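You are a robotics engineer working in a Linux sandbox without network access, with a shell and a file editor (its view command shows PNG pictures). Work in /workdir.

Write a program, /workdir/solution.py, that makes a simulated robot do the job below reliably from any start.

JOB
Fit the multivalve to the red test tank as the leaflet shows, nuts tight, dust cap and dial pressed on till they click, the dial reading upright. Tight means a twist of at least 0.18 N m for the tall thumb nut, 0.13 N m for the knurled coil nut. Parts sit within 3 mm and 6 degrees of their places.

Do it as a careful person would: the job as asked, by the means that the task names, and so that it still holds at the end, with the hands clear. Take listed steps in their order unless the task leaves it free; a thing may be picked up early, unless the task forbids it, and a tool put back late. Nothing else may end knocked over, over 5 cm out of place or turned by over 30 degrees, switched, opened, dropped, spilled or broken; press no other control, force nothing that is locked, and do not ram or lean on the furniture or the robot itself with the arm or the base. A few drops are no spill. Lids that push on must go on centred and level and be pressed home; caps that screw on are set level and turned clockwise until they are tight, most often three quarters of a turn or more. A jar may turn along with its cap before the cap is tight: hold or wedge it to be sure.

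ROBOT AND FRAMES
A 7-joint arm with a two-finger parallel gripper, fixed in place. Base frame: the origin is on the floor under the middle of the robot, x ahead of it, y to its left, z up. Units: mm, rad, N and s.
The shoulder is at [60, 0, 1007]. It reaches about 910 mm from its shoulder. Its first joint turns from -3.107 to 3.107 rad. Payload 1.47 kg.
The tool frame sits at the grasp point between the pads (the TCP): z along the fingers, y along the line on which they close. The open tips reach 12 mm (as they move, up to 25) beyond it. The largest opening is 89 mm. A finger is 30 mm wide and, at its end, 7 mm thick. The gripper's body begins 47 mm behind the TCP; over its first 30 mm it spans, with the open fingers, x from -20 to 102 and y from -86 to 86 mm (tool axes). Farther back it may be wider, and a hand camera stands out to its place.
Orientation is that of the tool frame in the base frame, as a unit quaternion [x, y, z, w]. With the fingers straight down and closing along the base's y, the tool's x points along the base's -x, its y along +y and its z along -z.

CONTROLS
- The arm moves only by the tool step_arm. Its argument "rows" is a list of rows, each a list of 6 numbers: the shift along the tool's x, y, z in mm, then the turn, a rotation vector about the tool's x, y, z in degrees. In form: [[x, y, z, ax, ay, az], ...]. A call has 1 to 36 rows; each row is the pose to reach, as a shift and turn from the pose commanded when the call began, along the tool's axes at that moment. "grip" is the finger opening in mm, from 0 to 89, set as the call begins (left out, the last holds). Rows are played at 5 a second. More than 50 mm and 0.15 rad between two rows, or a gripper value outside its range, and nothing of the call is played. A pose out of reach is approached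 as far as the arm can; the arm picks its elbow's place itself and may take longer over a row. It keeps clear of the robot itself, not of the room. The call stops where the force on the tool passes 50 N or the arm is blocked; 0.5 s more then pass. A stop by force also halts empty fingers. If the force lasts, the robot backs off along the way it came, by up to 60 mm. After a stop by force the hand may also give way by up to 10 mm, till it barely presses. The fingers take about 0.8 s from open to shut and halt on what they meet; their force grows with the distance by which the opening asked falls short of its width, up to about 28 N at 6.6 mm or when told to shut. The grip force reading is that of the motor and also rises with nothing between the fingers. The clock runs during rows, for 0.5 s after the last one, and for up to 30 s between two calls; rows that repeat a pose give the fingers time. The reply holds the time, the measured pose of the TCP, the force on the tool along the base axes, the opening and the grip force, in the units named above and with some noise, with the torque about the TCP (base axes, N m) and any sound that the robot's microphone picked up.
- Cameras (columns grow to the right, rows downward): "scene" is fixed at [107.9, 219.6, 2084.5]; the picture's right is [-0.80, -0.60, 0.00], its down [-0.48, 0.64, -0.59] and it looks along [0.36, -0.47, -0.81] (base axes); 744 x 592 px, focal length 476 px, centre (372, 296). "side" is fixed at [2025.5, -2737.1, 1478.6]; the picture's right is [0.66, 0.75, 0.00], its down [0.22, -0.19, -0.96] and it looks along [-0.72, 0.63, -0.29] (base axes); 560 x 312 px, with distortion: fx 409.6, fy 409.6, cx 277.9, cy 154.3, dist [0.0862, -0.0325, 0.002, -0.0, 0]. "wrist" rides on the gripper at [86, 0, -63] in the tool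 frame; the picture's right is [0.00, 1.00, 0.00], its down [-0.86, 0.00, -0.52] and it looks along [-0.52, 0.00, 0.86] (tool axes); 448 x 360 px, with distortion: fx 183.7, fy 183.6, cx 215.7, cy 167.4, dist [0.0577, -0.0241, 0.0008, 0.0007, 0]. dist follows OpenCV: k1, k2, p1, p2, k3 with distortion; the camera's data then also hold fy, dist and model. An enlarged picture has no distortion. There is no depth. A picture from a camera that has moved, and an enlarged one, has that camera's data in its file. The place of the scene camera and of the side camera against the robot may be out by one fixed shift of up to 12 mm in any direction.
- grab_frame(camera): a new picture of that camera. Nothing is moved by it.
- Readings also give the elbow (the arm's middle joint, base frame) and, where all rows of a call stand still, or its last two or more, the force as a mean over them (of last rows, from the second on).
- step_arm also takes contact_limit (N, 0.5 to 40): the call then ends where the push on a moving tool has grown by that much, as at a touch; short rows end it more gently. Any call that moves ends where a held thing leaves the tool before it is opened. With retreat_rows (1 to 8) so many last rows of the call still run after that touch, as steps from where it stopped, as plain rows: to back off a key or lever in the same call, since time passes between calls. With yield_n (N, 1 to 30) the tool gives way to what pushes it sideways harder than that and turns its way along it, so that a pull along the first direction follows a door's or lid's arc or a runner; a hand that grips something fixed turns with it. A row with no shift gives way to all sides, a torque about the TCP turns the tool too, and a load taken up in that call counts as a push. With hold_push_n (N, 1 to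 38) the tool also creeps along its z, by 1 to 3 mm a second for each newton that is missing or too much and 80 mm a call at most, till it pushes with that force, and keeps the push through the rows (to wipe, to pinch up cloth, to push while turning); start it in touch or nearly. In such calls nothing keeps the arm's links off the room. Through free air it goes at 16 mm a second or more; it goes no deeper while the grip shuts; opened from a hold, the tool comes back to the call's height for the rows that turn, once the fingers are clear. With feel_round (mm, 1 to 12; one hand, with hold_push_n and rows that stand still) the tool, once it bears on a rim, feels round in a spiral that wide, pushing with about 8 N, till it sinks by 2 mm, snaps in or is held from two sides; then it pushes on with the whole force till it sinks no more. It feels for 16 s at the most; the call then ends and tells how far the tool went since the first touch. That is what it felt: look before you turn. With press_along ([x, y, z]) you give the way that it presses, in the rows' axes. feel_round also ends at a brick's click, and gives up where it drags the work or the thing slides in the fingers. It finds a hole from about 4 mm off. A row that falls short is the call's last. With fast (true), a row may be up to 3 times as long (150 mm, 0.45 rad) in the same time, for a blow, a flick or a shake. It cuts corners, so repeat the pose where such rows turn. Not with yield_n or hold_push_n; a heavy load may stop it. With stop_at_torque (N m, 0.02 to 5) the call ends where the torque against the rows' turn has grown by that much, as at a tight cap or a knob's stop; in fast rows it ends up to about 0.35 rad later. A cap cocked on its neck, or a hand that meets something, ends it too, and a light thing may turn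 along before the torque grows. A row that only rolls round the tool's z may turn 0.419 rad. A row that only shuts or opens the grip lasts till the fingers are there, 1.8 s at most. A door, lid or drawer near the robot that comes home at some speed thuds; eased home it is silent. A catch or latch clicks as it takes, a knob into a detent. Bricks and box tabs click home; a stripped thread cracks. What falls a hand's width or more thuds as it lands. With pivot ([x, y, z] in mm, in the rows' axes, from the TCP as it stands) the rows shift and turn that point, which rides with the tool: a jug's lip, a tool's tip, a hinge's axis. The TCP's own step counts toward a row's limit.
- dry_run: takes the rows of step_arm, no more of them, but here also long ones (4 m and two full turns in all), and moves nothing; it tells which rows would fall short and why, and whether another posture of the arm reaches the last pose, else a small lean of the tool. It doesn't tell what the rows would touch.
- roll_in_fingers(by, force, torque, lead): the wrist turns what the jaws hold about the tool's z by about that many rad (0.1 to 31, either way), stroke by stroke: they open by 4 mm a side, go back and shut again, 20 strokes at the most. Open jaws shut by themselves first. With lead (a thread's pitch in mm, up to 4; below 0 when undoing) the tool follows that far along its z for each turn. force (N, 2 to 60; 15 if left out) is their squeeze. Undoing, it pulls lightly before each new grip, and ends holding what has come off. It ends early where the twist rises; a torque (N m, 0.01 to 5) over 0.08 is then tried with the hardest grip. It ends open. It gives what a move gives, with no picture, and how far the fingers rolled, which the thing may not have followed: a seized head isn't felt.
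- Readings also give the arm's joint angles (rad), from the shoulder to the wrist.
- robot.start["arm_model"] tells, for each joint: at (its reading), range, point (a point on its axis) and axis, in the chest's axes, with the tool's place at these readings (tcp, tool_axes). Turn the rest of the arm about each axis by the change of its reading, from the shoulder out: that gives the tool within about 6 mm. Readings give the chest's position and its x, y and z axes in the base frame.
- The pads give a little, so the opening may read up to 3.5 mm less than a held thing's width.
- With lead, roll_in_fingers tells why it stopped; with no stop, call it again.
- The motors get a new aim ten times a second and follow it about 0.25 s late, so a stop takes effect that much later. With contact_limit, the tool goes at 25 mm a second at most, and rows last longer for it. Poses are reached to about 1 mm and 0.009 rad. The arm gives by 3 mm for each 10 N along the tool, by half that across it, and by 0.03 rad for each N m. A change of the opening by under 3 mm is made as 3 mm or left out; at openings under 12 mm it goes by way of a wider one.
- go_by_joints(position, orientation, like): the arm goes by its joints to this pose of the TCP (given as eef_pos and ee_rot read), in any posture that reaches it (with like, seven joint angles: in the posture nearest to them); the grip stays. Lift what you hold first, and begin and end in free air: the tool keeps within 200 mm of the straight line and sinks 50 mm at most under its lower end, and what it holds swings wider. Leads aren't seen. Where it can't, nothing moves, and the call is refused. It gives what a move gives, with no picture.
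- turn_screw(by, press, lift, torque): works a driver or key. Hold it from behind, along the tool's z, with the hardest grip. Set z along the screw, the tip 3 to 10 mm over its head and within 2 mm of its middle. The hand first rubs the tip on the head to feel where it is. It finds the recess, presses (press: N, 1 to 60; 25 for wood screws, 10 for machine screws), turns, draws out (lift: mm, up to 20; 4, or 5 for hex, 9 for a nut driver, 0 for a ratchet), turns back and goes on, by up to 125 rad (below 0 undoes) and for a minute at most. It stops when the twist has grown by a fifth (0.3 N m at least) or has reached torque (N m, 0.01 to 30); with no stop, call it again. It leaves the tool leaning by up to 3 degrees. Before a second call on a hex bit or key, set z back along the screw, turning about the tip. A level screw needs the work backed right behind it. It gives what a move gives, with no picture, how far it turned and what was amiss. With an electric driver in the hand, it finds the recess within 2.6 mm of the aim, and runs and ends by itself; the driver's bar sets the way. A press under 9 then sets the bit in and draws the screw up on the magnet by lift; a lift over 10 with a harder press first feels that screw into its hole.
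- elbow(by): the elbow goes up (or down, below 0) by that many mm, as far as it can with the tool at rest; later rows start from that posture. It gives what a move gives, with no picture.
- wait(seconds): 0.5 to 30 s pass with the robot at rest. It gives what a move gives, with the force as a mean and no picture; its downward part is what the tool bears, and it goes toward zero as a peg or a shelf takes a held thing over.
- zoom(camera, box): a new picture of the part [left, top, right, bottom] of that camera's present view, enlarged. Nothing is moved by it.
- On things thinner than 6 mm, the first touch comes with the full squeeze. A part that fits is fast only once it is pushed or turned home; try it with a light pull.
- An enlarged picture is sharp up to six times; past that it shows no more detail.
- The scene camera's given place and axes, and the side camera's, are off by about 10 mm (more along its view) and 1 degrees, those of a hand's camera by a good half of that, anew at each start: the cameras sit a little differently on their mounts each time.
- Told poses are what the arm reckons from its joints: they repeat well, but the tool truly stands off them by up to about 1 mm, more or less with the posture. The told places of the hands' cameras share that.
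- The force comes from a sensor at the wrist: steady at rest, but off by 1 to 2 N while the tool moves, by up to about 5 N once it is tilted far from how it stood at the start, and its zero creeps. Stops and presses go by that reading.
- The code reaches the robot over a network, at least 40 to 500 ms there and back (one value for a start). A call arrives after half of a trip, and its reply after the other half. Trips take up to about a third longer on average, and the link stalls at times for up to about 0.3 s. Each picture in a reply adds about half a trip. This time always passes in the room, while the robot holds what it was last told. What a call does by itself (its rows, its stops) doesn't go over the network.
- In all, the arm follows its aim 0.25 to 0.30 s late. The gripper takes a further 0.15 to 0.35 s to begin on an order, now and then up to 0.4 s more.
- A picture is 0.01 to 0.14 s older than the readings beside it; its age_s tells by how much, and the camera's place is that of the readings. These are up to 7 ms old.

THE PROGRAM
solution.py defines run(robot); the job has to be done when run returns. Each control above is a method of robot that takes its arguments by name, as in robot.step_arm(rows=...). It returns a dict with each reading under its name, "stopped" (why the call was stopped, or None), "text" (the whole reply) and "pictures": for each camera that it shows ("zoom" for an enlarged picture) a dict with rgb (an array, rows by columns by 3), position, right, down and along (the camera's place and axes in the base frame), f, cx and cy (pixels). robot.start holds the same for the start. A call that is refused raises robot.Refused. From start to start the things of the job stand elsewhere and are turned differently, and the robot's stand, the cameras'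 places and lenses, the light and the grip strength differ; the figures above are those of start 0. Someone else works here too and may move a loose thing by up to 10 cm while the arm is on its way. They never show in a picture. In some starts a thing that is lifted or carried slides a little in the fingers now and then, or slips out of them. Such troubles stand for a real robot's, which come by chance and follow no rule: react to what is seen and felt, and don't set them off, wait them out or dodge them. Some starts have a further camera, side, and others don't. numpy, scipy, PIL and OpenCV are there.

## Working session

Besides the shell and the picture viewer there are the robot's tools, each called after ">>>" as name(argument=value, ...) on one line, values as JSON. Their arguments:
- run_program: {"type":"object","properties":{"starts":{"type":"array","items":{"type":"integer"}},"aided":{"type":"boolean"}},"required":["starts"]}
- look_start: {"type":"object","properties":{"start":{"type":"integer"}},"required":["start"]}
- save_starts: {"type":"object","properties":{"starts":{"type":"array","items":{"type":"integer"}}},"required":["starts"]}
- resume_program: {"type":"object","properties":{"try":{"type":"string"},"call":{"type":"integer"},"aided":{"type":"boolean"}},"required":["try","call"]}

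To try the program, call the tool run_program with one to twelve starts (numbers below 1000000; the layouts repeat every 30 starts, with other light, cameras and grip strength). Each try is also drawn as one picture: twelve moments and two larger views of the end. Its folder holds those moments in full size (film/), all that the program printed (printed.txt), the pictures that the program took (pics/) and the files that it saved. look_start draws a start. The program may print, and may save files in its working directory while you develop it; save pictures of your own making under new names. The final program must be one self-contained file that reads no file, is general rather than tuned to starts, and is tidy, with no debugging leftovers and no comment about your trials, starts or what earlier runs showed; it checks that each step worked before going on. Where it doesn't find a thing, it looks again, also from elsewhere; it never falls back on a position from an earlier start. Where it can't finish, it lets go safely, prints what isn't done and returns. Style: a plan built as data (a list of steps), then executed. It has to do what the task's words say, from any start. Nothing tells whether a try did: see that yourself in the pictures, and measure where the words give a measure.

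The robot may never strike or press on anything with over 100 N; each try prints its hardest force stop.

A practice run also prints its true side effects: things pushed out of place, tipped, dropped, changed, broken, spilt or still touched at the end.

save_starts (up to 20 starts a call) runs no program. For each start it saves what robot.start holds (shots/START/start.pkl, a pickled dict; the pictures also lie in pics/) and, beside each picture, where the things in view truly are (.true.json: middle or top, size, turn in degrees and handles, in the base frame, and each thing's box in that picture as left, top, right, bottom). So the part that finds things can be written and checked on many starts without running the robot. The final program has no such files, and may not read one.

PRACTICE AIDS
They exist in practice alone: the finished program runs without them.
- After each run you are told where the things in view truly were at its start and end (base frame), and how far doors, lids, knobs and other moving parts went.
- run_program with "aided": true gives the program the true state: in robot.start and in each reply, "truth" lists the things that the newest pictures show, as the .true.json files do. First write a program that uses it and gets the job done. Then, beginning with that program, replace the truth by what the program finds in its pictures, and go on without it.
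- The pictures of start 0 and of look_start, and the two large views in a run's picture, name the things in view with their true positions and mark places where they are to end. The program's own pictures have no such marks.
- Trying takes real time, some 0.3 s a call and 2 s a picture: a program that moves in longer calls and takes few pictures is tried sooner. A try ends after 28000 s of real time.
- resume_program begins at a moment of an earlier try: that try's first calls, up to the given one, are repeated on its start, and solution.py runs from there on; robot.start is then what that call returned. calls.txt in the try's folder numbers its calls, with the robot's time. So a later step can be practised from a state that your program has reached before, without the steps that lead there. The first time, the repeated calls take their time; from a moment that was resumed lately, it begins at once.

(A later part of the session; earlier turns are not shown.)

```bash
cd /workdir && cat src/30_picture.py && cat dev/pr.sh dev/sum.sh dev/trace.py dev/core.py
```

```text
# ---------------------------------------------------------------- pictures and edge fitting

class Picture:
    """One camera picture. mount is the camera's error of place, shared by all of its pictures."""

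    def __init__(self, data, mount=None, tool=None, opening=None):
        self.rgb = np.asarray(data["rgb"])
        self.smooth = cv2.GaussianBlur(self.rgb.astype(np.float32), (0, 0), 0.8)
        self.focal = np.array([data["f"], data.get("fy", data["f"])], float)
        self.centre = np.array([data["cx"], data["cy"]], float)
        self.dist = np.array(data.get("dist", np.zeros(5)), float)
        self.told = shift(data["position"])
        axes = np.c_[data["right"], data["down"], data["along"]]
        self.told[:3, :3] = Rotation.from_matrix(axes).as_matrix()
        self.mount = np.zeros(6) if mount is None else mount
        self.tool, self.opening = tool, opening
        self.slopes = {}

    @property
    def pose(self):
        return nudged(self.told, self.mount)

    @property
    def eye(self):
        return place(self.pose)

    def project(self, points, pose=None):
        """Pixel places of points; those far outside the view land far outside the picture."""
        local = apply(inverse(self.pose if pose is None else pose), points)
        flat = local[..., :2] / np.maximum(local[..., 2:], 1e-3)
        if self.dist.any():
            k1, k2, p1, p2, _ = self.dist
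            x, y = flat[..., 0], flat[..., 1]
            r2 = np.minimum(x * x + y * y, 3.0)
            gain = 1 + k1 * r2 + k2 * r2 * r2
            bent = np.stack([x * gain + 2 * p1 * x * y + p2 * (r2 + 2 * x * x),
                             y * gain + p1 * (r2 + 2 * y * y) + 2 * p2 * x * y], -1)
            flat = np.where(r2[..., None] < 3.0, bent, flat * 10)
        return np.clip(flat * self.focal + self.centre - 0.5, -3e4, 3e4)

    def rays(self, pixels):
        flat = (np.asarray(pixels, float).reshape(-1, 2) + 0.5 - self.centre) / self.focal
        if self.dist.any():
            flat = cv2.undistortPoints(flat[:, None], np.eye(3), self.dist)[:, 0]
        return unit(np.c_[flat, np.ones(len(flat))] @ self.pose[:3, :3].T)

    def on_level(self, pixels, height):
        rays = self.rays(pixels)
        return self.eye + rays * (height - self.eye[2]) / np.minimum(rays[:, 2:], -1e-3)

    def scale_at(self, point):
        """Pixels for each mm at that point."""
        return self.focal[0] / max((point - self.eye) @ axis(self.pose), 20.0)

    def shows(self, pixels, border=2):
        height, width = self.rgb.shape[:2]
        return ((pixels[..., 0] > border) & (pixels[..., 0] < width - 1 - border)
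                & (pixels[..., 1] > border) & (pixels[..., 1] < height - 1 - border))

    def slope_field(self, blur):
        """Products of the colour slopes (uu, uv, vv) after a blur of that many pixels."""
        blur = round(max(blur, 0.7) * 2) / 2
        if blur not in self.slopes:
            image = cv2.GaussianBlur(np.sqrt(self.rgb.astype(np.float32) + 8) * 22, (0, 0), blur)
            du, dv = (cv2.Sobel(image, -1, *order) * (blur / 8) for order in ((1, 0), (0, 1)))
            self.slopes[blur] = np.dstack([(a * b).mean(2) for a, b in ((du, du), (du, dv), (dv, dv))])
        return self.slopes[blur]

    def hides(self, points, others=(), grow=0.4):
        """Which points lie behind the hand, taken larger by grow, or behind other things."""
        hidden = np.zeros(len(points), bool)
        eye = self.eye
        if self.tool is not None:
            hidden |= hidden_by(hand_in_view(round(self.opening, 1)), self.tool, eye, points, grow)
        for shape, pose in others:
            hidden |= hidden_by(shape, pose, eye, points, -0.3)
        return hidden


def sample(image, pixels):
    """Values of an image at an array of pixel places."""
    flat = pixels.reshape(-1, 2).astype(np.float32)
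    padded = np.resize(flat, (-(-len(flat) // 1024), 1024, 2))
    values = cv2.remap(image, padded, None, cv2.INTER_LINEAR, borderMode=cv2.BORDER_REPLICATE)
    return values.reshape(-1, *image.shape[2:])[:len(flat)].reshape(pixels.shape[:-1] + image.shape[2:])


def visible_edges(picture, shape, pose, others, spacing):
    """Edge points of a shape that the picture shows: own places, pixels and pixel normals."""
    eye = apply(inverse(pose), picture.eye)
    edges = np.vstack([piece for solid in shape for piece in solid.outline(eye, spacing)])
    edges = edges[~hidden_by(shape, np.eye(4), eye, edges[:, :3], -0.05)]
    points = apply(pose, edges[:, :3])
    pixels = picture.project(points)
    keep = picture.shows(pixels) & ~picture.hides(points, others)
    edges, pixels = edges[keep], pixels[keep]
    along = unit(picture.project(apply(pose, edges[:, :3] + 0.05 * edges[:, 3:])) - pixels)
    return edges[:, :3], pixels, along[:, ::-1] * (1, -1)


def nearest_edges(picture, pixels, normals, reach):
    """Offset along each normal to a strong edge within reach pixels, and the edge's strength."""
    span = int(np.ceil(reach)) + 2
    steps = np.arange(-span, span + 1)
    line = pixels[:, None] + normals[:, None] * steps[None, :, None]
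    along = (normals[:, ::-1] * (1, -1))[:, None]
    profile = np.mean([sample(picture.smooth, line + along * k) for k in (-3, -1.5, 0, 1.5, 3)], axis=0)
    profile = np.sqrt(profile + 8) * 22
    slope = np.linalg.norm(profile[:, 2:] - profile[:, :-2], axis=2) / 3.5
    middle, before, after = slope[:, 1:-1], slope[:, :-2], slope[:, 2:]
    peak = (middle >= before) & (middle > after)
    worth = peak * middle / (middle + 10) * np.exp(-(steps[2:-2] / (reach + 0.5)) ** 2)
    index = np.arange(len(pixels)), worth.argmax(1)
    bend = np.minimum(before[index] + after[index] - 2 * middle[index], -1e-6)
    offset = steps[2:-2][index[1]] + np.clip(0.5 * (before[index] - after[index]) / bend, -1, 1)
    return offset, middle[index] * peak[index]


def grid(step, *reaches):
    """Shifts on a regular grid, up to the given reach along each axis."""
    return np.array(choices(*[np.arange(-(reach // step), reach // step + 1) * step for reach in reaches])).T


def edge_scores(pictures, shape, pose, shifts, step, others=()):
    """How well the shape's edges meet those of the pictures, for each shift of the pose."""
    total, count = np.zeros(len(shifts)), 0
    spacing = float(np.clip(np.ptp(hull_of(shape), axis=0).max() / 14, 1.8, 16.0))
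    for picture in pictures:
        points, _, normals = visible_edges(picture, shape, pose, others, spacing)
        if len(points):
            pixels = picture.project(apply(pose, points) + shifts[:, None])
            field = sample(picture.slope_field(0.6 * step * picture.scale_at(place(pose))), pixels)
            u, v = normals.T
            across = np.maximum(field[..., 0] * u * u + 2 * field[..., 1] * u * v + field[..., 2] * v * v, 0)
            along = np.sqrt(np.maximum(field[..., 0] + field[..., 2] - across, 0))
            across = np.sqrt(across)
            total += (np.maximum(across - along, 0) / (across + 5) * picture.shows(pixels)).sum(1)
            count += len(points)
    return total / (count + 10)


def search(pictures, shape, poses, shifts, step, others=(), keep=1):
    """The best of the poses, each at its best shift, as (score, pose) pairs."""
    found = []
    for pose in poses:
        scores = edge_scores(pictures, shape, pose, shifts, step, others)
        found.append((float(scores.max()), shift(shifts[scores.argmax()]) @ pose))
    return sorted(found, key=lambda pair: -pair[0])[:keep]


@dataclass
class Fit:
    """A fitted pose, the mean support of its edges (0 to 1) and the count of edge points in view."""
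    pose: np.ndarray
    quality: float
    count: int

    @property
    def evidence(self):
        return (self.quality - 0.27) * self.count


def refine(pictures, shape, prior, slack, others=(), reaches=(3, 2, 1.2, 0.8, 0.6), axes=None):
    """Fits a shape's edges to pictures.

    slack holds the expected error of the prior pose along and about its own axes, or along and
    about those of the frame given as axes; a zero keeps that value fixed.
    """
    slack = np.asarray(slack, float)
    frame = prior if axes is None else axes
    inside = inverse(frame) @ prior
    change = np.zeros(6)
    spacing = float(np.clip(np.ptp(hull_of(shape), axis=0).max() / 40, 1.0, 2.0))

    def moved(values):
        return nudged(frame, values) @ inside

    def errors(values):
        return np.concatenate([match.errors(moved(values)) for match in matches])

    for reach in reaches:
        matches = [match_edges(picture, shape, moved(change), others, spacing, reach) for picture in pictures]
        weights = np.concatenate([match.weights for match in matches])
        if len(weights) < 12:
            return Fit(moved(change), 0.0, len(weights))
        change = robust_step(errors, change, np.flatnonzero(slack), slack, weights, reach)
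    matches = [match_edges(picture, shape, moved(change), others, spacing, 0.6) for picture in pictures]
    support = np.concatenate([match.support for match in matches])
    return Fit(moved(change), float(support.mean()) if len(support) else 0.0, len(support))


def locate(picture, shape, pose, shifts, slack, others=(), starts=5, axes=None):
    """Fits a shape near a pose, starting anew from each of the most promising shifts."""
    scores = edge_scores([picture], shape, pose, shifts, 0.75, others)
    fits = []
    while len(fits) < starts and scores.max() > 0:
        best = shift(shifts[scores.argmax()])
        scores[length(shifts - place(best)) < 1.4] = 0
        fits.append(refine([picture], shape, best @ pose, slack, others, (1.0, 0.7, 0.6),
                           None if axes is None else best @ axes))
    return max(fits, key=lambda fit: fit.evidence, default=Fit(pose, 0.0, 0))


@dataclass
class Match:
    """Edge points of a shape, paired with the edges found beside them in a picture."""
    picture: Picture
    points: np.ndarray
    found: np.ndarray
    normals: np.ndarray
    weights: np.ndarray
    support: np.ndarray
    scale: float

    def errors(self, pose, camera=None):
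        pixels = self.picture.project(apply(pose, self.points), camera)
        return ((pixels - self.found) * self.normals).sum(1) / self.scale


def match_edges(picture, shape, pose, others, spacing, reach):
    points, pixels, normals = visible_edges(picture, shape, pose, others, spacing)
    if not len(points):
        return Match(picture, points, pixels, normals, np.zeros(0), np.zeros(0), 1.0)
    scale = picture.scale_at(apply(pose, points.mean(0)))
    offset, strength = nearest_edges(picture, pixels, normals, max(reach * scale, 1.5))
    weights = strength ** 2 / (strength ** 2 + 2.3 ** 2)
    support = weights * np.exp(-0.5 * (offset / max(0.4 * scale, 0.8)) ** 2)
    return Match(picture, points, pixels + normals * offset[:, None], normals, weights, support, scale)


def robust_step(errors, values, free, slack, weights, reach):
    """Reweighted least squares on errors (mm), with a pull of each value towards zero."""
    residual = errors(values)
    nudges = np.minimum(slack[free], 1.0) * 1e-3
    slopes = np.array([(errors(values + np.eye(len(values))[i] * step) - residual) / step
                       for i, step in zip(free, nudges)]).T
    step = np.zeros(len(free))
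    for width in reach * np.array([1.0, 0.6, 0.4, 0.3, 0.3]):
        left = residual + slopes @ step
        trust = weights / (1 + (left / width) ** 2) ** 2 / max(0.8, reach) ** 2
        normal = slopes.T @ (slopes * trust[:, None]) + np.diag(slack[free] ** -2.0)
        step = -np.linalg.solve(normal, slopes.T @ (trust * residual) + values[free] / slack[free] ** 2)
    values = values.copy()
    values[free] += step
    return values


R=$(ls -d /workdir/runs/$1* | tail -1); F=$R/trace.txt; [ -f $F ] || F=$R/printed.txt
grep -av '!!.*stopped in row\|stops so far\|!!.*dry_run' $F | sed 's/"stopped in row.*"//; s/  */ /g; s/\[ /[/g' | cut -c1-${4:-200} | sed -n "${2:-1},${3:-60}p"
for R in /workdir/runs/$1*; do F=$R/trace.txt; [ -f $F ] || F=$R/printed.txt
echo "$(basename $R): $(grep -a 'Setback\|^Not\|^Done' $F | sed 's/Setback: the //; s/Setback: //; s/^Done.*/+/; s/part slipped out of the fingers/SLIP/; s/\.$//' | uniq -c | sed 's/^ *1 //; s/^ *//' | tr '\n' '|' | cut -c1-400) $(tail -1 $F | cut -c1-30)"; done
# dev instrumentation
import sys as _sys
_T={'robot':None,'fitter':None,'t0':time.time(),'looks':[]}
def note(*a):
    r=_T['robot']; last=next((x[2] for x in r.log[::-1] if 'time' in x[2]),{})
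    print('[%d t%.0f]'%(len(r.log)-1,last.get('time',0)),*a)
def _wrap(cls,name,after):
    f=getattr(cls,name)
    def g(self,*a,**k):
        out=f(self,*a,**k); after(self,out,*a,**k); return out
    setattr(cls,name,g)
def _tk(p): return apply(inverse(_T['fitter'].bench.tank),p).round().astype(int)[:2].tolist()
_refine,_locate,_identify=refine,locate,identify
def terr(shape,pose,tool=None):
    if shape in(VALVE,TANK): return ''
    tr=next((x[2].get('truth') for x in _T['robot'].log[::-1] if x[0]=='zoom'),None)
    if not tr: return ''
    m=middle_of(shape,pose); o=min(tr,key=lambda o:length(np.array(o['centre'])-m)); d=np.array(o['centre'])-m
    if tool is not None: d=d@tool[:3,:3]
    return 'TRUE-EST %s tilt %d/%.0f'%(d.round(1),o['tilt'],between(axis(pose),Z)/DEG)+(' yaw %.0f'%(wrap(o['yaw']*DEG-yaw_of(pose))/DEG) if shape in(DIAL,COIL) else '')
def refine(pictures,shape,prior,*a,**k):
    f=_refine(pictures,shape,prior,*a,**k); who=_sys._getframe(1).f_code.co_name
    if who=='sight_seat': note('  base q%.2f n%d'%(f.quality,f.count),rel(prior,f.pose))
    return f
def locate(picture,shape,pose,*a,**k):
    f=_locate(picture,shape,pose,*a,**k); who=_sys._getframe(1).f_code.co_name
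    if who in('reach_round','fault'): note('  %s q%.2f n%d'%(who,f.quality,f.count),rel(pose,f.pose).round(1),terr(shape,f.pose))
    return f
def identify(picture,bench,point,solids,kinds,*a):
    S=_identify(picture,bench,point,solids,kinds,*a)
    if S and S[0].score>1.0: note('  see',apply(inverse(bench.tank),point).round().astype(int)[:2].tolist(),[(x.kind.name,round(float(axis(x.pose)[2])),round(float(x.score),2)) for x in S[:2]]); return S
_look=Hand.look
def look(self,picture):
    h=self.held; ok=_look(self,picture); tool=picture.tool; c=self.move.pivot
    note('  in hand',apply(self.held,c)-apply(h,c),turn_of(self.held@inverse(h))/DEG,'q%.2f'%_refine([picture],self.part.shape,tool@self.held,(.01,)*6,self.bench.solids(),(0.6,)).quality,terr(self.part.shape,tool@self.held,tool))
    _T['looks'].append(dict(k=len(_T['robot'].log)-1,kind=self.part.kind.name,before=h,after=self.held,solids=[(next(k for k,v in globals().items() if v is a),b) for a,b in self.bench.solids()]))
    return ok
Hand.look=look
_take=Hand.take
def take(self,part,move):
    tool=part.pose@move.grasp; st=move.station
    note('take',part.kind.name,_tk(part.middle),'lean %.0f'%(between(axis(tool),-Z)/DEG),'w%.0f'%move.width,'->','goal' if st.final else (_tk(place(st.pose)),round(float(axis(st.pose)[2]))))
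    ok=_take(self,part,move); note('  took' if ok else '  no way',self.arm.opening); return ok
Hand.take=take
_wrap(Hand,'drag',lambda s,o,p,m: note('  drag',o,p.kind.name,_tk(p.middle),_tk(place(m.station.pose)),'w%.0f'%m.width))
_wrap(Hand,'let_go',lambda s,o,*a: note('  let go',_tk(o.middle)))
_lower=Arm.lower
def lower(self,end,*a):
    z=self.force; t=_lower(self,end,*a); note('  lower',t,'left',place(self.pose)-place(end),'dF',self.force-z); return t
Arm.lower=lower
_wrap(Arm,'trim',lambda s,o,pose: note('  trim',rel(pose,s.pose)))
_wrap(Arm,'push',lambda s,o,f,zero: note('  push',f,s.force-zero,'z %.1f'%place(s.pose)[2]))
_wrap(Arm,'call',lambda s,o,c,**k: note('  call',c,{a:b for a,b in k.items() if a in('hold_push_n','feel_round','by')},o[:60],place(s.pose),s.force))
_wrap(Fitter,'thread_holds',lambda s,o,zero: note('  holds',o,np.array(_T['robot'].log[-2][2].get('mean force'))-zero))
_wrap(Hand,'lay_down',lambda s,o: note('  put aside',_tk(place(s.arm.pose))))
_plug=plug_fit
def plug_fit(*a):
    f=_plug(*a)
    if _sys._getframe(1).f_code.co_name=='fault': note('  plug q%.2f n%d'%(f.quality,f.count),rel(a[1][0],f.pose)[5])
    return f
_wrap(Fitter,'twist_home',lambda s,o,w: note('  twist',o))
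_wrap(Scout,'visit',lambda s,o,p,r,d,*a,**k: note('visit',_tk(p),d,o))
_follow=Arm.follow
def follow(self,poses,*a,**k):
    o=_follow(self,poses,*a,**k)
    if o=='it fell short': note('  SHORT',rel(poses[-1],self.pose),'at',place(self.pose),self.reply['joint angles'],self.force)
    return o
Arm.follow=follow
_travel=Bench.travel
def travel(self,end,load=None):
    o=_travel(self,end,load)
    if not o: note('  no travel',_T['robot'].log[-1][0],_T['robot'].log[-1][2]['text'][:150] if _T['robot'].log[-1][0]=='dry_run' else '')
    return o
Bench.travel=travel
_attempt=Fitter.attempt
def attempt(self,step):
    note('=====',step.name,'real %.0f'%(time.time()-_T['t0']))
    _T['fitter']=self; self.mishaps=(Setback,self.arm.robot.Refused)
    st=dict(call=len(_T['robot'].log)-1,mount=self.eye.mount.copy(),tank=self.bench.tank,aim=self.arm.aim,first=_T['start0'],
        things=[(next(k for k,v in globals().items() if v is t.shape),t.pose,t.kind and t.kind.name) for t in self.bench.things],
        mounted={PLAN.index(k):self.bench.things.index(v) for k,v in self.mounted.items()},seen=self.scout.seen.copy())
    pickle.dump(st,open('state%d.pkl'%PLAN.index(step),'wb'))
    return _attempt(self,step)
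Fitter.attempt=attempt
_ff=Scout.find_fallen
def find_fallen(self,kind,centre):
    t=time.time(); k0=len(_T['robot'].log); solids=[(next(k for k,v in globals().items() if v is a),b) for a,b in self.bench.solids()]
    _T['fits']=[]; o=_ff(self,kind,centre)
    _T.setdefault('fallen',[]).append(dict(kind=kind.name,centre=centre,calls=[k for k in range(k0,len(_T['robot'].log)) if _T['robot'].log[k][0]=='zoom'],solids=solids))
    note('  fallen',kind.name,['%.2f/%d'%(f.quality,f.count) for f in _T['fits']],o and (apply(inverse(self.bench.tank),o.middle).round(),round(between(axis(o.pose),Z)/DEG),terr(o.shape,o.pose)),'%.0f s'%(time.time()-t)); return o
Scout.find_fallen=find_fallen
_fitf=fit_fallen
def fit_fallen(*a):
    f=_fitf(*a); _T['fits'].append(f); return f
_over=Scout.overview
def overview(self):
    _T['fitter']=type('F',(),{'bench':self.bench})(); _over(self)
Scout.overview=overview
_run=run
def resume(robot,folder,index):
    st=pickle.load(open('/workdir/runs/%s/state%d.pkl'%(folder,index),'rb')); now=robot.start; robot.start=_T['start0']=st['first']
    f=Fitter.__new__(Fitter); f.arm=arm=Arm(robot); f.eye=eye=Eye(robot,arm); eye.mount[:]=st['mount']
    if 'eef_pos' in now: arm._take(now)
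    else: arm._take(robot.wait(seconds=0.5))
    arm.aim=st['aim']; f.bench=bench=Bench(arm,st['tank']); kinds={k.name:k for k in SMALL_KINDS+(BODY,HOLDER)}
    bench.things=[Thing(globals()[n],p,kinds.get(k)) for n,p,k in st['things']]
    f.mounted={PLAN[k]:bench.things[v] for k,v in st['mounted'].items()}; f.base=f.mounted.get(PLAN[1],bench.things[0]); f.stray=None; f.clearings=iter(range(7)); f.mishaps=(Setback,robot.Refused); f.run_down=set()
    f.scout=Scout(arm,eye,bench,[s.kind for s in PLAN[index:]]); f.scout.seen=st['seen']; f.planner=Planner(arm,bench); f.hand=Hand(arm,eye,bench,f.planner); _T['fitter']=f
    for step in PLAN[index:RESUME[2] if len(RESUME)>2 else None]:
        if not f.attempt(step): break
RESUME=None
def run(robot):
    robot=_T['robot']=Rec(robot); _T['start0']=robot.start
    try: _run(robot) if RESUME is None else resume(robot,*RESUME[:2])
    except SystemError as e: print("Not ok",e)
    except Exception: print("Not ok:",traceback.format_exc()[-600:])
    finally: note('end real %.0f'%(time.time()-_T['t0'])); robot.dump(); pickle.dump(dict(looks=_T['looks'],fallen=_T.get('fallen',[]),mount=_T['fitter'].eye.mount if hasattr(_T['fitter'],'eye') else None),open('meta.pkl','wb'))
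import glob,os
_src=''.join(open(f).read() for f in sorted(glob.glob('/workdir/src/*.py')))
exec(compile(_src,'core_src','exec'))
import pickle
from PIL import Image, ImageDraw
def tool_of(d):
    T=np.eye(4); T[:3,3]=d['tool'][0]; T[:3,:3]=d['tool'][1]; return T
def overlay(pic,items,others=(),zoom=1,spacing=1.5):
    im=cv2.resize(pic.rgb,None,fx=zoom,fy=zoom,interpolation=cv2.INTER_CUBIC).copy()
    for shape,pose in items:
        _,px,_=visible_edges(pic,shape,pose,others,spacing)
        for u,v in px: cv2.circle(im,(int(round((u+.5)*zoom-.5)),int(round((v+.5)*zoom-.5))),0 if zoom<2 else 1,(255,0,255),-1)
    return im
def sheet(ims,out,cols=4):
    h=max(i.shape[0] for i in ims); w=max(i.shape[1] for i in ims)
    W=np.zeros((h*((len(ims)+cols-1)//cols),w*cols,3),np.uint8)
    for k,i in enumerate(ims): W[(k//cols)*h:(k//cols)*h+i.shape[0],(k%cols)*w:(k%cols)*w+i.shape[1]]=i
    Image.fromarray(W).save(out)
np.set_printoptions(precision=2,suppress=True,linewidth=160)
class R: pass
def load(run):
    log=pickle.load(open(run+'/log.pkl','rb')); r=R(); r.start=log[0][2]; arm=Arm(r); eye=Eye(r,arm); pics=[]
    for k,(name,kw,rep) in enumerate(log):
        if name in('zoom','grab_frame'):
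            p=Picture(rep['pictures']['zoom' if name=='zoom' else kw['camera']],eye.mount,arm.pose,arm.opening); p.k=k; p.kind=name; p.truth=rep.get('truth'); pics.append(p)
        elif name!='dry_run': arm._take(rep)
    return log,arm,eye,pics
import json
def things_of(i): return json.load(open(f'/workdir/shots/{i}/pics/000_scene.true.json'))['things']
def true_tank(i):
    t=[o for o in things_of(i) if o['name']=='multivalve'][0]
    return shift(t['centre'][0],t['centre'][1],810)@turn(Z*t['yaw']*DEG)@shift(-213.5,-40,0)
NAME2SHAPE={'valve coil':COIL,'tall thumb nut':THUMB_NUT,'dust cap':DUST_CAP,'level dial':DIAL,'knurled coil nut':COIL_NUT}
def datasets():
    for run in sorted(glob.glob('/workdir/runs/02[67]_*')):
        m=pickle.load(open(run+'/meta.pkl','rb'))
        if len(m['looks'])<10: continue
        log,arm,eye,pics=load(run); eye.mount[:]=m['mount']
        yield run.split('start')[1],m,arm,eye,{p.k:p for p in pics}
def true_pose(o,level):
    if o['tilt']>45: return shift(*o['centre'][:2],level+12.6)@turn(Z,o['yaw']*DEG+np.pi)@turn(Y,np.pi/2)@shift(0,0,-17.5)
    return shift(*o['centre'][:2],level)@turn(Z,o['yaw']*DEG)@shift(0,-2*(o['name']=='valve coil'),0)
NAME2KIND={'valve coil':MAGNET,'tall thumb nut':NUT,'dust cap':CAP,'level dial':GAUGE,'knurled coil nut':KNOB,'seal ring':SEAL,'multivalve':BODY}
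def bench_of(m,arm):
    tank=m['tank']; bench=Bench(arm,tank)
    bench.add(VALVE, tank @ shift(210, 40, 0)); bench.add(VALVE_STAND, tank @ shift(210, 40, -70)); bench.add(RING_STAND, tank @ shift(145, -120, -70)); bench.add(LEAFLET,m['leaflet'])
    return bench
def restore(name,index=0):
    run=sorted(glob.glob('/workdir/runs/'+name+'*'))[0]
    log,arm,eye,pics=load(run); st=pickle.load(open(run+'/state%d.pkl'%index,'rb')); eye.mount[:]=st['mount']
    bench=Bench(arm,st['tank']); kinds={k.name:k for k in SMALL_KINDS+(BODY,HOLDER)}
    bench.things=[Thing(globals()[n],p,kinds.get(k)) for n,p,k in st['things']]; arm.aim=st['aim']
    return log,arm,eye,{p.k:p for p in pics},bench
def light(name,index=0):
    run=sorted(glob.glob('/workdir/runs/'+name+'*'))[0]
    st=pickle.load(open(run+'/state%d.pkl'%index,'rb')); r=R(); r.start=st['first']; arm=Arm(r); eye=Eye(r,arm); eye.mount[:]=st['mount']
    bench=Bench(arm,st['tank']); kinds={k.name:k for k in SMALL_KINDS+(BODY,HOLDER)}
    bench.things=[Thing(globals()[n],p,kinds.get(k)) for n,p,k in st['things']]; arm.aim=st['aim']
    return arm,eye,bench,st
```

```bash
cd /workdir && sh dev/pr.sh 045_start207 1 70 220; cat src/60_bench.py src/80_planner.py
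```

```text
[1 t4] call go_by_joints {} [451.2 -279. 1107.2] [-0.2 0.2 -0.1]
[21 t36] see [-148, 10] [('coil', 1, 2.13), ('coil', 0, 1.47)]
[22 t36] see [97, 101] [('dust cap', 1, 2.0), ('dust cap', -1, 1.77)]
[23 t36] see [-99, 155] [('dial', 1, 2.19), ('thumb nut', 0, 0.82)]
[24 t36] see [159, -118] [('seal ring', 1, 1.78), ('seal ring', 1, 1.17)]
[24 t36] see [146, -120] [('ring stand', 1, 1.57)]
[25 t36] see [-19, -105] [('coil nut', 1, 1.75), ('thumb nut', -1, 1.1)]
[26 t36] see [91, -45] [('thumb nut', 0, 1.16), ('thumb nut', 1, 0.99)]
[29 t36] see [89, -57] [('thumb nut', 0, 1.59), ('thumb nut', 0, 1.43)]
[30 t36] ===== seal ring round the collar real 138
[33 t66] visit [-82, -84] 250 True
[35 t66] see [-57, -163] [('thumb nut', 0, 1.93), ('thumb nut', 0, 1.78)]
[38 t83] visit [146, -120] 170 True
[40 t83] see [146, -120] [('seal ring', 1, 1.79), ('seal ring', 1, 1.13)]
[41 t83] see [83, -69] [('thumb nut', 0, 1.36), ('thumb nut', 0, 1.26)]
[41 t83] take seal ring [147, -119] lean 0 w12 -> goal
[46 t92] reach_round q0.72 n274 [-0.6 0.7 0.2 -0.1 0.3 0. ] TRUE-EST [-0.3 0.6 -0.8] tilt 0/0
[48 t96] lower True left [0.48 0.27 1.24] dF [-0.6 0. 0.3]
[50 t99] took 11.6
[53 t104] in hand [0.4 -1.24 0.4 ] [0.35 -0.06 0.1 ] q0.65 TRUE-EST [0.2 -0.4 -0.1] tilt 1/0
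[53 t104] base q0.86 n136 [-0.22 0.41 0.13 -0. 0.05 -0.06]
[58 t110] trim [0.48 0.74 0.11 -0.25 -0.11 -0.23]
[59 t112] lower True left [0.14 -0.04 8.27] dF [-0.5 -0.2 0.8]
[61 t115] let go [0, 0]
[62 t115] base q0.88 n185 [-0.08 0.23 0.35 -0.06 0.05 -0.01]
[62 t115] fault q0.85 n266 [0.4 0.5 0.2 -0.1 0.1 -0. ] TRUE-EST [-0.3 0.2 -1. ] tilt 0/0
Done: seal ring round the collar.
[62 t115] ===== multivalve on the studs real 230
[65 t122] visit [215, 41] 230 True
[69 t122] take multivalve [214, 42] lean 30 w79 -> goal
[74 t136] reach_round q0.78 n463 [-0.2 -0.3 0. -0.1 0.3 -0. ] 
[76 t141] lower False left [0.06 -0.2 -0.46] dF [0.1 -0.2 0.2]
[78 t147] took 79.2
[81 t152] in hand [-0.45 0.54 0.22] [-0.07 0.29 0.26] q0.71 
[81 t152] base q0.90 n47 [0.08 0.28 -0.05 -0. 0. 0.16]
[86 t158] trim [0.37 -0.03 -0.32 0.1 -0.26 -0.01]
[87 t161] lower True left [0.04 0.28 17.63] dF [-0.6 0.4 0.2]
 !! 88 step_arm ['the tool went since the first touch: [0.1, 1.9, -2.3]']
[88 t180] call step_arm {'hold_push_n': 6, 'feel_round': 3} [699.9 0.5 831.7] [0.25 -0.46 -0.58]
[89 t182] call step_arm {'hold_push_n': 1} [699.2 0.7 831.8] [2.2 1.69 -3.79]
[91 t186] let go [4, 0]
[92 t186] base q0.51 n46 [0.19 1.24 -0.01 -0. 0. 0.02]
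[92 t186] fault q0.49 n458 [0.5 0.8 2.3 -1.4 0.9 -1.3] 
Done: multivalve on the studs.
[92 t186] ===== first thumb nut tight real 336
[95 t192] visit [80, -63] 170 True
[99 t192] see [80, -63] [('thumb nut', 0, 1.6), ('thumb nut', 0, 1.59)]
[99 t192] take thumb nut [81, -64] lean 15 w25 -> ([21, -133], 0)
[104 t204] reach_round q0.54 n268 [-0. 1.9 -2.8 1.4 0.3 0. ] TRUE-EST [0.1 -1. 2.5] tilt 98/90
[106 t208] lower False left [0.33 -0.55 0.81] dF [-0.1 0.3 0. ]
[108 t210] took 25.2
[111 t217] in hand [-0.62 -1.03 -0.71] [-0. -9.02 0.04] q0.79 TRUE-EST [0.9 1.3 -0.5] tilt 98/99
[113 t221] lower True left [0.32 0.21 8.34] dF [0.2 0.3 0.9]
[115 t224] let go [33, -145]
[115 t224] take thumb nut [33, -145] lean 53 w25 -> ([-159, -85], 1)
[121 t236] reach_round q0.56 n273 [-0.8 1.8 -0.1 -1.7 -0.2 -0. ] TRUE-EST [-0.3 0.3 -0.7] tilt 84/90
[123 t240] lower False left [-0.14 -0.28 0.08] dF [0.1 -0.2 0.3]
[125 t242] took 25.2
[128 t250] in hand [-0.08 0.56 -0.09] [-0.06 -1.7 0.05] q0.67 TRUE-EST [-0.3 -0.2 0.2] tilt 6/2
[130 t253] lower True left [-0.04 0.09 9.98] dF [-0.4 0. 0.8]
[132 t257] let go [-159, -85]
[132 t257] take thumb nut [-159, -85] lean 0 w25 -> goal
[137 t263] reach_round q0.69 n274 [2.1 -0. -0. 0.2 0.1 -0. ] TRUE-EST [-0.5 0.6 -0.4] tilt 0/0
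[139 t267] lower False left [0.02 -0.06 0.11] dF [-0.2 -0.1 -0.3]
[141 t270] took 25.2
[144 t275] in hand [-0.6 1.02 -0.61] [-0.15 -0.58 -0. ] q0.66 TRUE-EST [0.9 -0.7 0.6] tilt 2/2
[144 t275] base q0.26 n284 [-0.45 0.11 -0.13 -0. -0.03 -0.15]
[149 t281] trim [0.35 0.23 -1.1 -0.21 0.18 -0.1 ]
[150 t283] lower True left [0.11 -0.45 14.06] dF [0.5 0.8 -6.5]
[153 t287] holds True [0.37 0.64 -7.62]
# ---------------------------------------------------------------- the bench and the ways over it

WORK_AREA = ((-274, -224), (326, 330))


@dataclass(eq=False)
class Thing:
    """Something that the hand has to keep clear of. Loose parts also have a kind."""
    shape: tuple
    pose: np.ndarray
    kind: object = None

    @property
    def middle(self):
        return middle_of(self.shape, self.pose)


class Bench:
    """What is known to stand on the bench."""

    def __init__(self, arm, tank):
        self.arm, self.tank = arm, tank
        self.level = place(tank)[2] - TANK_HEIGHT
        self.things = [Thing(TANK, tank), Thing(NEXT_PLACE, tank)]

    def add(self, shape, pose, kind=None):
        self.things.append(Thing(shape, pose, kind))
        return self.things[-1]

    def parts(self, kinds=SMALL_KINDS):
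        return [thing for thing in self.things if thing.kind in kinds]

    def solids(self, *without):
        return [(thing.shape, thing.pose) for thing in self.things if thing not in without]

    def margin(self, points):
        """How far inside the work area the points are."""
        flat = apply(inverse(self.tank), points)[..., :2]
        return np.minimum(flat - WORK_AREA[0], WORK_AREA[1] - flat).min(-1)

    def hazard(self, points):
        """How badly a part would fare in a fall.

        It is worse from high up and near the bench's edge, and worst over the tank, which throws it outwards.
        """
        def near_edge(places):
            return np.exp(-np.maximum(self.margin(places), 0) / 60)

        outward = (points - place(self.tank)) * (1, 1, 0)
        thrown = (length(outward) < TANK_RADIUS + 15) * (3 + 12 * near_edge(place(self.tank) + 210 * unit(outward)))
        return 0.3 + np.maximum(points[..., 2] - self.level, 0) / 60 * (1 + 3 * near_edge(points)) + thrown

    def distance(self, points, solids, cap):
        """How far each point is from the solids; distances beyond the cap are not worked out."""
        result = np.full(len(points), float(cap))
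        columns = np.ascontiguousarray(points.T, np.float32)
        least, most = columns.min(1, initial=np.inf), columns.max(1, initial=-np.inf)
        for shape, pose in solids:
            hull = apply(pose, hull_of(shape))
            low, high = hull.min(0) - cap, hull.max(0) + cap
            if (most > low).all() and (least < high).all():
                near = np.flatnonzero(((columns > low[:, None]) & (columns < high[:, None])).all(0))
                result[near] = np.minimum(result[near], distance_to(shape, pose, points[near]))
        return result

    def clearance(self, tools, opening, solids, load=None, width=None):
        """For each tool pose, the least room between the solids and the hand with its load.

        The bench's top counts apart, as the second value: fingertips may come close to it.
        """
        if len(tools) > 500:
            return np.hstack([self.clearance(half, opening, solids, load, width) for half in np.array_split(tools, 2)])
        body = hand_points(round(opening), round(width or opening))
        if load is not None:
            body = np.vstack([body, np.c_[load, np.zeros((len(load), 2))]])
        small, large = body[body[:, 3] < 20], body[body[:, 3] >= 20]
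        posture = self.arm.posture(tools)
        limb = posture.wrist[:, None] - posture.forearm[:, None] * np.array([[0.0], [70.0], [140.0]])
        groups = ((apply(tools, small[:, :3]), small[:, 3], small[:, 4], 20),
                  (np.concatenate([apply(tools, large[:, :3]), limb], 1), np.r_[large[:, 3], 55, 55, 55], 0, 75))
        room, height = [], []
        for points, needs, wishes, cap in groups:
            spare = self.distance(points.reshape(-1, 3), solids, cap).reshape(points.shape[:2]) - needs
            # Where only the wished room is lacking, the result stays just under zero.
            room.append(np.maximum(spare - wishes, np.minimum(spare, (spare - wishes) / 8)).min(1))
            height.append((points[..., 2] - needs - wishes).min(1) - self.level)
        return np.min(room, 0), np.min(height, 0)

    def courses(self, first, last, loaded):
        """Ways between two points, the least hazardous first.

        Each has six corners: it goes up, across to a point between, to another height, on across and down.
        """
        lifts = np.array([0, 18, 32, 50, 70, 95, 120, 150, 190, 240])
        levels = np.unique(np.r_[first[2] + lifts, last[2] + lifts])
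        levels = levels[levels >= max(first[2], last[2])]
        options = [(levels, levels, 0 * levels + 1, 0 * levels)]
        if loaded:
            options.append(choices(first[2] + lifts, last[2] + lifts, (0.35, 0.55, 0.75), (0, -60, 60, -120, 120)))
        before, after, share, aside = np.concatenate(options, 1)
        vias = first + np.outer(share, last - first) + np.outer(aside, unit(np.cross(last - first, Z)))
        corners = np.stack(np.broadcast_arrays(first, first, vias, vias, last, last), 1)
        corners[:, 1:5, 2] = np.c_[before, before, after, after]
        legs = np.diff(corners, axis=1)
        points = corners[:, :-1, None] + legs[:, :, None] * np.linspace(0.05, 0.95, 10)[:, None]
        return corners[np.argsort((self.hazard(points).mean(2) * length(legs)).sum(1) + 10 * (share < 1))]

    def route(self, start, end, opening, solids, load=None):
        """Poses on a free way from start to end, or None."""
        arm = self.arm
        pivot = np.array([0, 0, tip_reach(opening)]) if load is None else load.mean(0)
        ends = np.array([start, end])
        room, height = self.clearance(ends, opening, solids, load)
        posture = arm.posture(ends)
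        stretch = np.clip(posture.stretch, EASY_STRETCH, FULL_STRETCH)
        crook = 0.1 if posture.crook.min() > 0.2 else -1.0

        @lru_cache(maxsize=None)
        def leg(index, a, b):
            if index != 1 and np.allclose(a, b):
                return []
            side = {0: 0, 4: 1}.get(index)
            stride = 20 if side is None else 12
            poses = arm.line(put_at(ends[int(index > 1)], a), put_at(ends[int(index > 0)], b), stride)
            poses = arm.leaning(poses, pivot, stretch.max() if side is None else stretch[side])
            near, low = self.clearance(poses, opening, solids, load)
            if side is None:
                free = near.min() > 11 and low.min() > 14
            else:
                free = near.min() > min(room[side] - 1, 5) and low.min() > min(height[side] - 1, 5)
            return list(poses) if free and arm.posture(poses).crook.min() > crook else None

        for corners in self.courses(place(start), place(end), load is not None):
            legs = [(index, tuple(corners[index]), tuple(corners[index + 1])) for index in range(5)]
            if all(leg(*legs[index]) is not None for index in (0, 4, 3, 1, 2)):
                return [pose for ends_of_leg in legs for pose in leg(*ends_of_leg)][:-1] + [end]
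        return None

    def travel(self, end, load=None):
        """Takes the hand to a pose; tells whether there was a way."""
        arm = self.arm
        if load is None and arm.awry and (way := self.route(arm.aim, arm.home(), arm.opening, self.solids())):
            arm.follow(way)
            if place(arm.pose)[2] > place(way[-1])[2] - 60:
                arm.straighten()
        way = self.route(arm.aim, end, arm.opening, self.solids(), load)
        if not way or not arm.reaches(way):
            return False
        arm.go(way)
        return True


# ---------------------------------------------------------------- choosing grasps

SPINS = turn(Z, circle(24))
# Tilt, place along the pads, depth on them, width and cost: squarely, or with the fingers' corners.
RING_GRASPS = ((0, 0, 0, 12, 0), *((side * tilt, -side * along, *rest) for side in (1, -1) for tilt, along, *rest in
                                   ((25, 6, 4, 10, 8), (45, 10, 6, 9, 12), (15, 11, 0, 9, 14), (30, 12, -0.5, 8, 18))))
REGRASP_COST = 5.0
VALVE_STROKE = 68.0


@dataclass
class Grasps:
    """Ways to take a part, by sort (rows) and by spin about its axis (columns).

    tools holds the tool's poses and pivots the middles of what it grips, both in the part's frame;
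    final marks the grasps that can mount the part.
    """
    tools: np.ndarray
    pivots: np.ndarray
    widths: np.ndarray
    costs: np.ndarray
    final: np.ndarray


def grasp_family(frames, widths, costs, final, tilt, along, depth):
    """Grasps that close along the frames' y, with the frames' origin at along and depth on the pads."""
    size = (len(tilt), len(SPINS))
    widths, costs, final = (np.broadcast_to(values, size) for values in (widths, costs, final))
    tips = np.array([tip_reach(width) for width in widths[0]])
    tools = frames @ turn(Y, tilt)[:, None] @ shift(-along[:, None], 0, depth[:, None] - tips)
    return tools, np.broadcast_to(place(frames), size + (3,)), widths, costs, final


def centred(frames, points):
    """The frames, each moved along its y to the middle of the points, and the points' widths that way."""
    sides = apply(inverse(frames), points)[..., 1]
    return frames @ shift(0, (sides.max(1) + sides.min(1)) / 2, 0), np.ptp(sides, axis=1)


def band_grasps(frames, widths, span, costs=0.0, firm=True, square=False):
    """Grasps across a band of that span round the frames' z.

    Only those at the firm spins can mount the part, and with square only those that are not tilted.
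    """
    tilt, along, depth = choices(wrap(circle(48)), (-13, -10, -5, 0, 5, 10, 13), (4.5, 6, 8, 10, 13, 17, 22.5))
    band = np.linspace(-0.5, 0.5, 21) * span
    across, back = along[:, None] + np.outer(np.sin(tilt), band), depth[:, None] + np.outer(np.cos(tilt), band)
    covered = ((np.abs(across) < 13.5) & (back > 2.3) & (back < 36)).mean(1) * span
    share = np.minimum(covered / min(span, 11.0), 1)
    tilt, along, depth, share = (values[share > 0.45] for values in (tilt, along, depth, share))
    costs = costs + (3 * (1 - share) + 30 * np.maximum(0.7 - share, 0) + (along / 16) ** 2)[:, None]
    final = (np.abs(tilt) + np.abs(along) < 0.01) if square else np.abs(tilt) < 60 * DEG
    return grasp_family(frames, widths, costs, final[:, None] & firm, tilt, along, depth)


@lru_cache(maxsize=None)
def grasps_of(kind):
    """The ring is taken by its wall, other parts across; also by their ends, or the valve by its post or rim."""
    level = SPINS @ turn(X, np.pi)
    if kind is SEAL:
        tilt, along, depth, width, cost = np.transpose(RING_GRASPS)
        frames = raised(level, 1.7) @ shift(0, 21.3, 0)
        square = tilt[:, None] == 0
        return Grasps(*grasp_family(frames, width[:, None], cost[:, None], square, tilt * DEG, along, depth))

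    frames, widths, costs, firm = raised(level, np.mean(kind.band)), 2 * kind.radius, 0.0, True
    if kind is MAGNET:
        frames, widths = centred(frames, hull_of(COIL))
        # A pad that meets the plug askew turns the coil.
        costs = np.select([np.abs(SPINS[:, 0, 0]) > 0.99, np.abs(SPINS[:, 0, 0]) < 0.3], [0, 1], 3)
        firm = costs < 3
    families = [band_grasps(frames, widths, np.ptp(kind.band), costs, firm, square=kind in (NUT, KNOB))]
    if kind is NUT:
        foot = band_grasps(raised(level, 1.6), 21.8, 2.8, costs=4.0)
        families.append([values[axis(foot[0])[:, 0, 2] > 0.4] for values in foot])
    if kind is BODY:
        families.append(band_grasps(shift(*COIL_POST, 24) @ level, 12.0, 17.0, costs=25.0))
        tilt, along, depth = choices(np.arange(-60, 61, 15) * DEG, (-6.0, 0.0, 6.0), (5.0, 9.0))
        frames = SPINS @ shift(0, kind.radius - 3, np.mean(kind.band)) @ turn(X, np.pi / 2)
        families.append(grasp_family(frames, np.ptp(kind.band), 35 - depth[:, None], False, tilt, along, depth))
    else:
        along, depth = choices((-8.0, -4.0, 0.0, 4.0, 8.0), (3.5, 7.0))
        frames = raised(SPINS, kind.height / 2) @ turn(X, np.pi / 2)
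        costs = 1 + (along[:, None] / 10) ** 2
        families.append(grasp_family(frames, kind.height, costs, False, 0 * along, along, depth))
    grasps = Grasps(*map(np.concatenate, zip(*families)))
    for tools, width, costs in zip(grasps.tools, grasps.widths[:, 0], grasps.costs) if kind is BODY else ():
        hand = hand_points(*[min(round(width) + 16, 89)] * 2)
        costs[(distance_to(VALVE, np.eye(4), apply(tools, hand[:, :3])) - hand[:, 3:].sum(1)).min(1) < 2.5] = np.inf
    return grasps


@dataclass
class Station:
    """A pose for a part, with the height of the straight stroke into it and out of it.

    At a threaded seat the fingers will sweep all round, and the hand may lean a little to reach it.
    Where slanting fingers would meet the bench first, the part may be let go higher by up to slack.
    """
    pose: np.ndarray
    stroke: float = 28.0
    final: bool = False
    threaded: bool = False
    slack: float = 0.0


@dataclass
class Move:
    """A grasp (the tool's pose in the part's frame) and the station to which it takes the part."""
    grasp: np.ndarray
    pivot: np.ndarray
    width: float
    station: Station


class Planner:
    """Finds grasps that suit both the place where a part lies and the place where it is to go."""

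    def __init__(self, arm, bench):
        self.arm, self.bench = arm, bench
        self.variety = 0.0
        self.random = np.random.default_rng(0)

    def varied(self, costs):
        """The costs, shaken by as much as the setbacks so far call for another choice."""
        return costs + self.variety * self.random.random(costs.shape)

    def within_reach(self, tools, station):
        """The tool poses, leant about the station's axis at the stroke's end where a thread needs that."""
        if not station.threaded:
            return tools
        high = raised(tools.reshape(-1, 4, 4), station.stroke)
        pivots = apply(inverse(tools.reshape(-1, 4, 4)), place(station.pose)[None])[:, 0]
        return raised(self.arm.leaning(high, pivots, FULL_STRETCH - 2), -station.stroke).reshape(tools.shape)

    def rate(self, tools, widths, station, solids, wanted=True):
        """Costs of tool poses (sorts by spins) at a station; infinite where a pose is not possible."""
        lean = between(axis(tools), -Z)
        usable = wanted & (lean < 58 * DEG)
        tools, lean = self.within_reach(tools[usable], station), lean[usable]
        widths = np.broadcast_to(widths, usable.shape)[usable].round()
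        strain = (0.5 * (self.arm.posture(tools).strain + self.arm.posture(raised(tools, station.stroke)).strain)
                  + (lean / (40 * DEG)) ** 2 + (tools[:, 2, 1] / 0.25) ** 2)
        if station.threaded:
            extra = between(axis(tools), -Z) / DEG
            strain += np.where(extra < 5.1, (extra / 2) ** 2, np.inf)
        crowding = np.zeros(len(tools))
        for width in np.unique(widths):
            chosen = np.flatnonzero(np.isfinite(strain) & (widths == width))
            opening = min(width + (12 if station.threaded else 6), 89)
            room, height = self.bench.clearance(tools[chosen], opening, solids, width=width)
            cost = 14 * np.exp(-np.maximum(room, -1) / 1.8) + 3 * np.exp(-np.maximum(height, 0) / 1.2)
            sunk = np.maximum(1.4 - height, 0)
            crowding[chosen] = np.where((room > -0.5) & (sunk <= station.slack), cost + 1.5 * sunk, np.inf)
        costs = np.stack([np.full(usable.shape, np.inf), np.zeros(usable.shape)])
        costs[:, usable] = strain, crowding
        return costs[0] + (costs[1].max(-1, keepdims=True) if station.threaded else costs[1])

    def costs_at(self, part, station, wanted=True):
        grasps = grasps_of(part.kind)
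        wanted = wanted & np.isfinite(grasps.costs) & (grasps.final | (not station.final))
        return self.rate(station.pose @ grasps.tools, grasps.widths, station, self.bench.solids(part), wanted)

    def costs_to_take(self, part):
        """The costs of the grasps where the part lies."""
        station = Station(part.pose, VALVE_STROKE if part.kind is BODY else Station.stroke)
        return self.costs_at(part, station) + grasps_of(part.kind).costs

    def free_spots(self, point, *without):
        """Up to three free places on the bench within easy reach: two near the point, then the roomiest."""
        bench = self.bench
        x, y = choices(*(np.arange(low + 55, high - 55, 12.0) for low, high in zip(*WORK_AREA)))
        spots = apply(bench.tank, np.c_[x, y, 0 * x - TANK_HEIGHT])[y < 130]
        room = bench.distance(spots + 10 * Z, bench.solids(*without), 140)
        ways = point + (spots - point)[:, None] * np.linspace(0, 1, 8)[:, None] * (1, 1, 0)
        costs = self.varied((np.maximum(110 - bench.margin(spots), 0) / 30) ** 2 + np.where(room > 38, 0, np.inf)
                            + ((length((spots - self.arm.shoulder)[:, :2]) - 500) / 130) ** 2)
        near = (length(spots - point) / 150 * bench.hazard(ways + 30 * Z).mean(1)
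                + length(spots - place(bench.tank)) / 300 + (np.maximum(90 - room, 0) / 28) ** 2)
        found = []
        for wish in (near, near, ((140 - room) / 28) ** 2):
            if np.isfinite(costs.min()):
                found.append(spots[(costs + wish).argmin()])
                near[length(spots - found[-1]) < 60] = np.inf
        return found

    def ways_by_bench(self, part, here, there, to_beat):
        """Costs and stations for setting a small part down, upright or on its side, to take it anew."""
        kind, grasps, options = part.kind, grasps_of(part.kind), []

        def add(pose, onward):
            station = Station(pose, slack=14.0)
            costs = self.costs_at(part, station, np.isfinite(here).any(1, keepdims=True)).min(1, keepdims=True)
            # A part that cannot be set down squarely can still be laid aside.
            options.append((here + np.minimum(costs, 100) + REGRASP_COST + onward, station))

        def best():
            return min([to_beat] + [costs.min() for costs, _ in options])

        from_upright = (there + grasps.costs).min() + 1
        least = here.min() + from_upright + 2 * REGRASP_COST
        for spot in self.free_spots(part.middle, part):
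            if best() < least + (4 if options else -4):
                break
            add(shift(spot), from_upright)
            if kind is SEAL or best() < least + 7:
                continue
            slanted = np.abs(np.abs(axis(grasps.tools)[..., 2]) - 0.7) < 0.15
            standing = self.costs_at(part, options[-1][1], slanted).min(1, keepdims=True) + grasps.costs
            lying = shift(spot) @ resting_poses(kind)[-1][::2]
            onward = [(self.costs_at(part, Station(pose), np.isfinite(standing)) + standing).min() for pose in lying]
            for k in np.argsort(onward)[:3]:
                add(lying[k], onward[k] + REGRASP_COST + from_upright)
        return options

    def ways_to_turn(self, valve, here, there, to_beat):
        """Costs and stations for laying a toppled valve down another way round."""
        bench, onward, options = self.bench, there + grasps_of(BODY).costs, []
        own = np.r_[place(valve.pose)[:2], bench.level]
        for spot in (own, *self.free_spots(own, valve)) if to_beat > 60 else ():
            for pose in shift(spot) @ np.concatenate(resting_poses(BODY))[::3]:
                station = Station(pose, VALVE_STROKE)
                if bench.distance(apply(pose, hull_of(VALVE)), bench.solids(valve), 20).min() > 8:
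                    later = (self.costs_at(valve, station, np.isfinite(onward)) + onward).min()
                    options.append((here + self.costs_at(valve, station, np.isfinite(here + later)) + later, station))
        return options

    def moves(self, part, goal, direct=True):
        """Moves that take the part to the goal or to a better place for taking it anew, the best first."""
        kind, grasps = part.kind, grasps_of(part.kind)
        here, there = self.varied(self.costs_to_take(part)), self.costs_at(part, goal)
        at_once = here + (there if kind.keyed else there.min(1, keepdims=True)) + (0 if direct else np.inf)
        detours = self.ways_to_turn if kind is BODY else self.ways_by_bench
        options = [(at_once, goal), *detours(part, here, there, at_once.min())]
        while True:
            costs, station = min(options, key=lambda option: option[0].min())
            index = np.unravel_index(costs.argmin(), costs.shape)
            if not np.isfinite(costs[index]):
                return
            yield Move(grasps.tools[index], grasps.pivots[index], grasps.widths[index], station)
            alike = dot(grasps.tools[..., :3, :3], grasps.tools[index][:3, :3]).sum(-1) > 1 + 2 * np.cos(17 * DEG)
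            costs[alike] = np.inf

    def drags(self, part):
        """Moves that pinch a cramped part, however it lies, and pull it along the bench into the open."""
        if part.kind in (SEAL, BODY) or part.middle[2] > self.bench.level + 30:
            return
        bench, solids, hull = self.bench, self.bench.solids(part), apply(part.pose, hull_of(part.shape))
        frames, widths = centred(shift(part.middle) @ pointing_down(circle(24)), hull)
        tilt, along, depth = choices(np.arange(-45, 46, 15) * DEG, (-13, -9, -5, 0, 5, 9, 13), (0, 4))
        tools, _, widths, _, _ = grasp_family(frames, widths, 0.0, False, tilt, along, depth)
        flimsy = (along / 6) ** 2 - depth / 2
        costs = self.varied(self.rate(tools, widths, Station(part.pose), solids) + flimsy[:, None])
        ways = 45 * turn(Z, circle(16))[:, :3, 0]
        gains = np.array([np.minimum(bench.distance(end, solids, 60), bench.margin(end)).min()
                          for end in hull + ways[:, None]])
        for index in np.argsort(costs, axis=None)[:np.isfinite(costs).sum()][:30]:
            tool, width = tools.reshape(-1, 4, 4)[index], widths.flat[index]
            for way in ways[np.argsort(-gains)][:(gains > 12).sum()]:
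                path = shift(np.outer(np.linspace(0, 1, 8), way)) @ tool
                room, _ = bench.clearance(path, width + 6, solids, apply(inverse(tool), hull))
                if room.min() > min(room[0], 2) - 1 and np.isfinite(self.arm.posture(raised(path, 28)).strain).all():
                    yield Move(inverse(part.pose) @ tool, np.zeros(3), width, Station(shift(way) @ part.pose))
                    break
```

```bash
cd /workdir && for R in runs/03[5-9]_* runs/04[0-5]_*; do F=$R/trace.txt; [ -f $F ] || F=$R/printed.txt; awk '/===== multivalve/{f=1} /===== first/{f=0} f' $F | grep -a -A2 'trim' | grep -a 'lower\|feel_round' | sed 's/  */ /g; s/\[ /[/g' | tr '\n' ' ' | sed "s|^|$(basename $R) |"; echo; done | grep -av '^$' | cut -c1-230 | awk '{print}' | sed 's/ dF \[[^]]*\]//g; s/lower True left//g; s/\[[0-9]* t[0-9]*\]//g' | column -c 200 | head -100
```

```text
bash: column: command not found
```

```bash
cd /workdir && python3 dev/pics.py 045_start207 81 92 144; cat dev/pics.py
```

```text
import sys,glob; sys.path.insert(0,'/workdir/dev')
from core import *
run=glob.glob('/workdir/runs/'+sys.argv[1]+'*')[0]
log,arm,eye,pics=load(run); pics={p.k:p for p in pics}
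sheet([cv2.resize((255*(pics[int(k)].rgb/255.)**0.75).astype(np.uint8),(448,360)) for k in sys.argv[2:]],'/tmp/a.png',min(3,len(sys.argv)-2))
```

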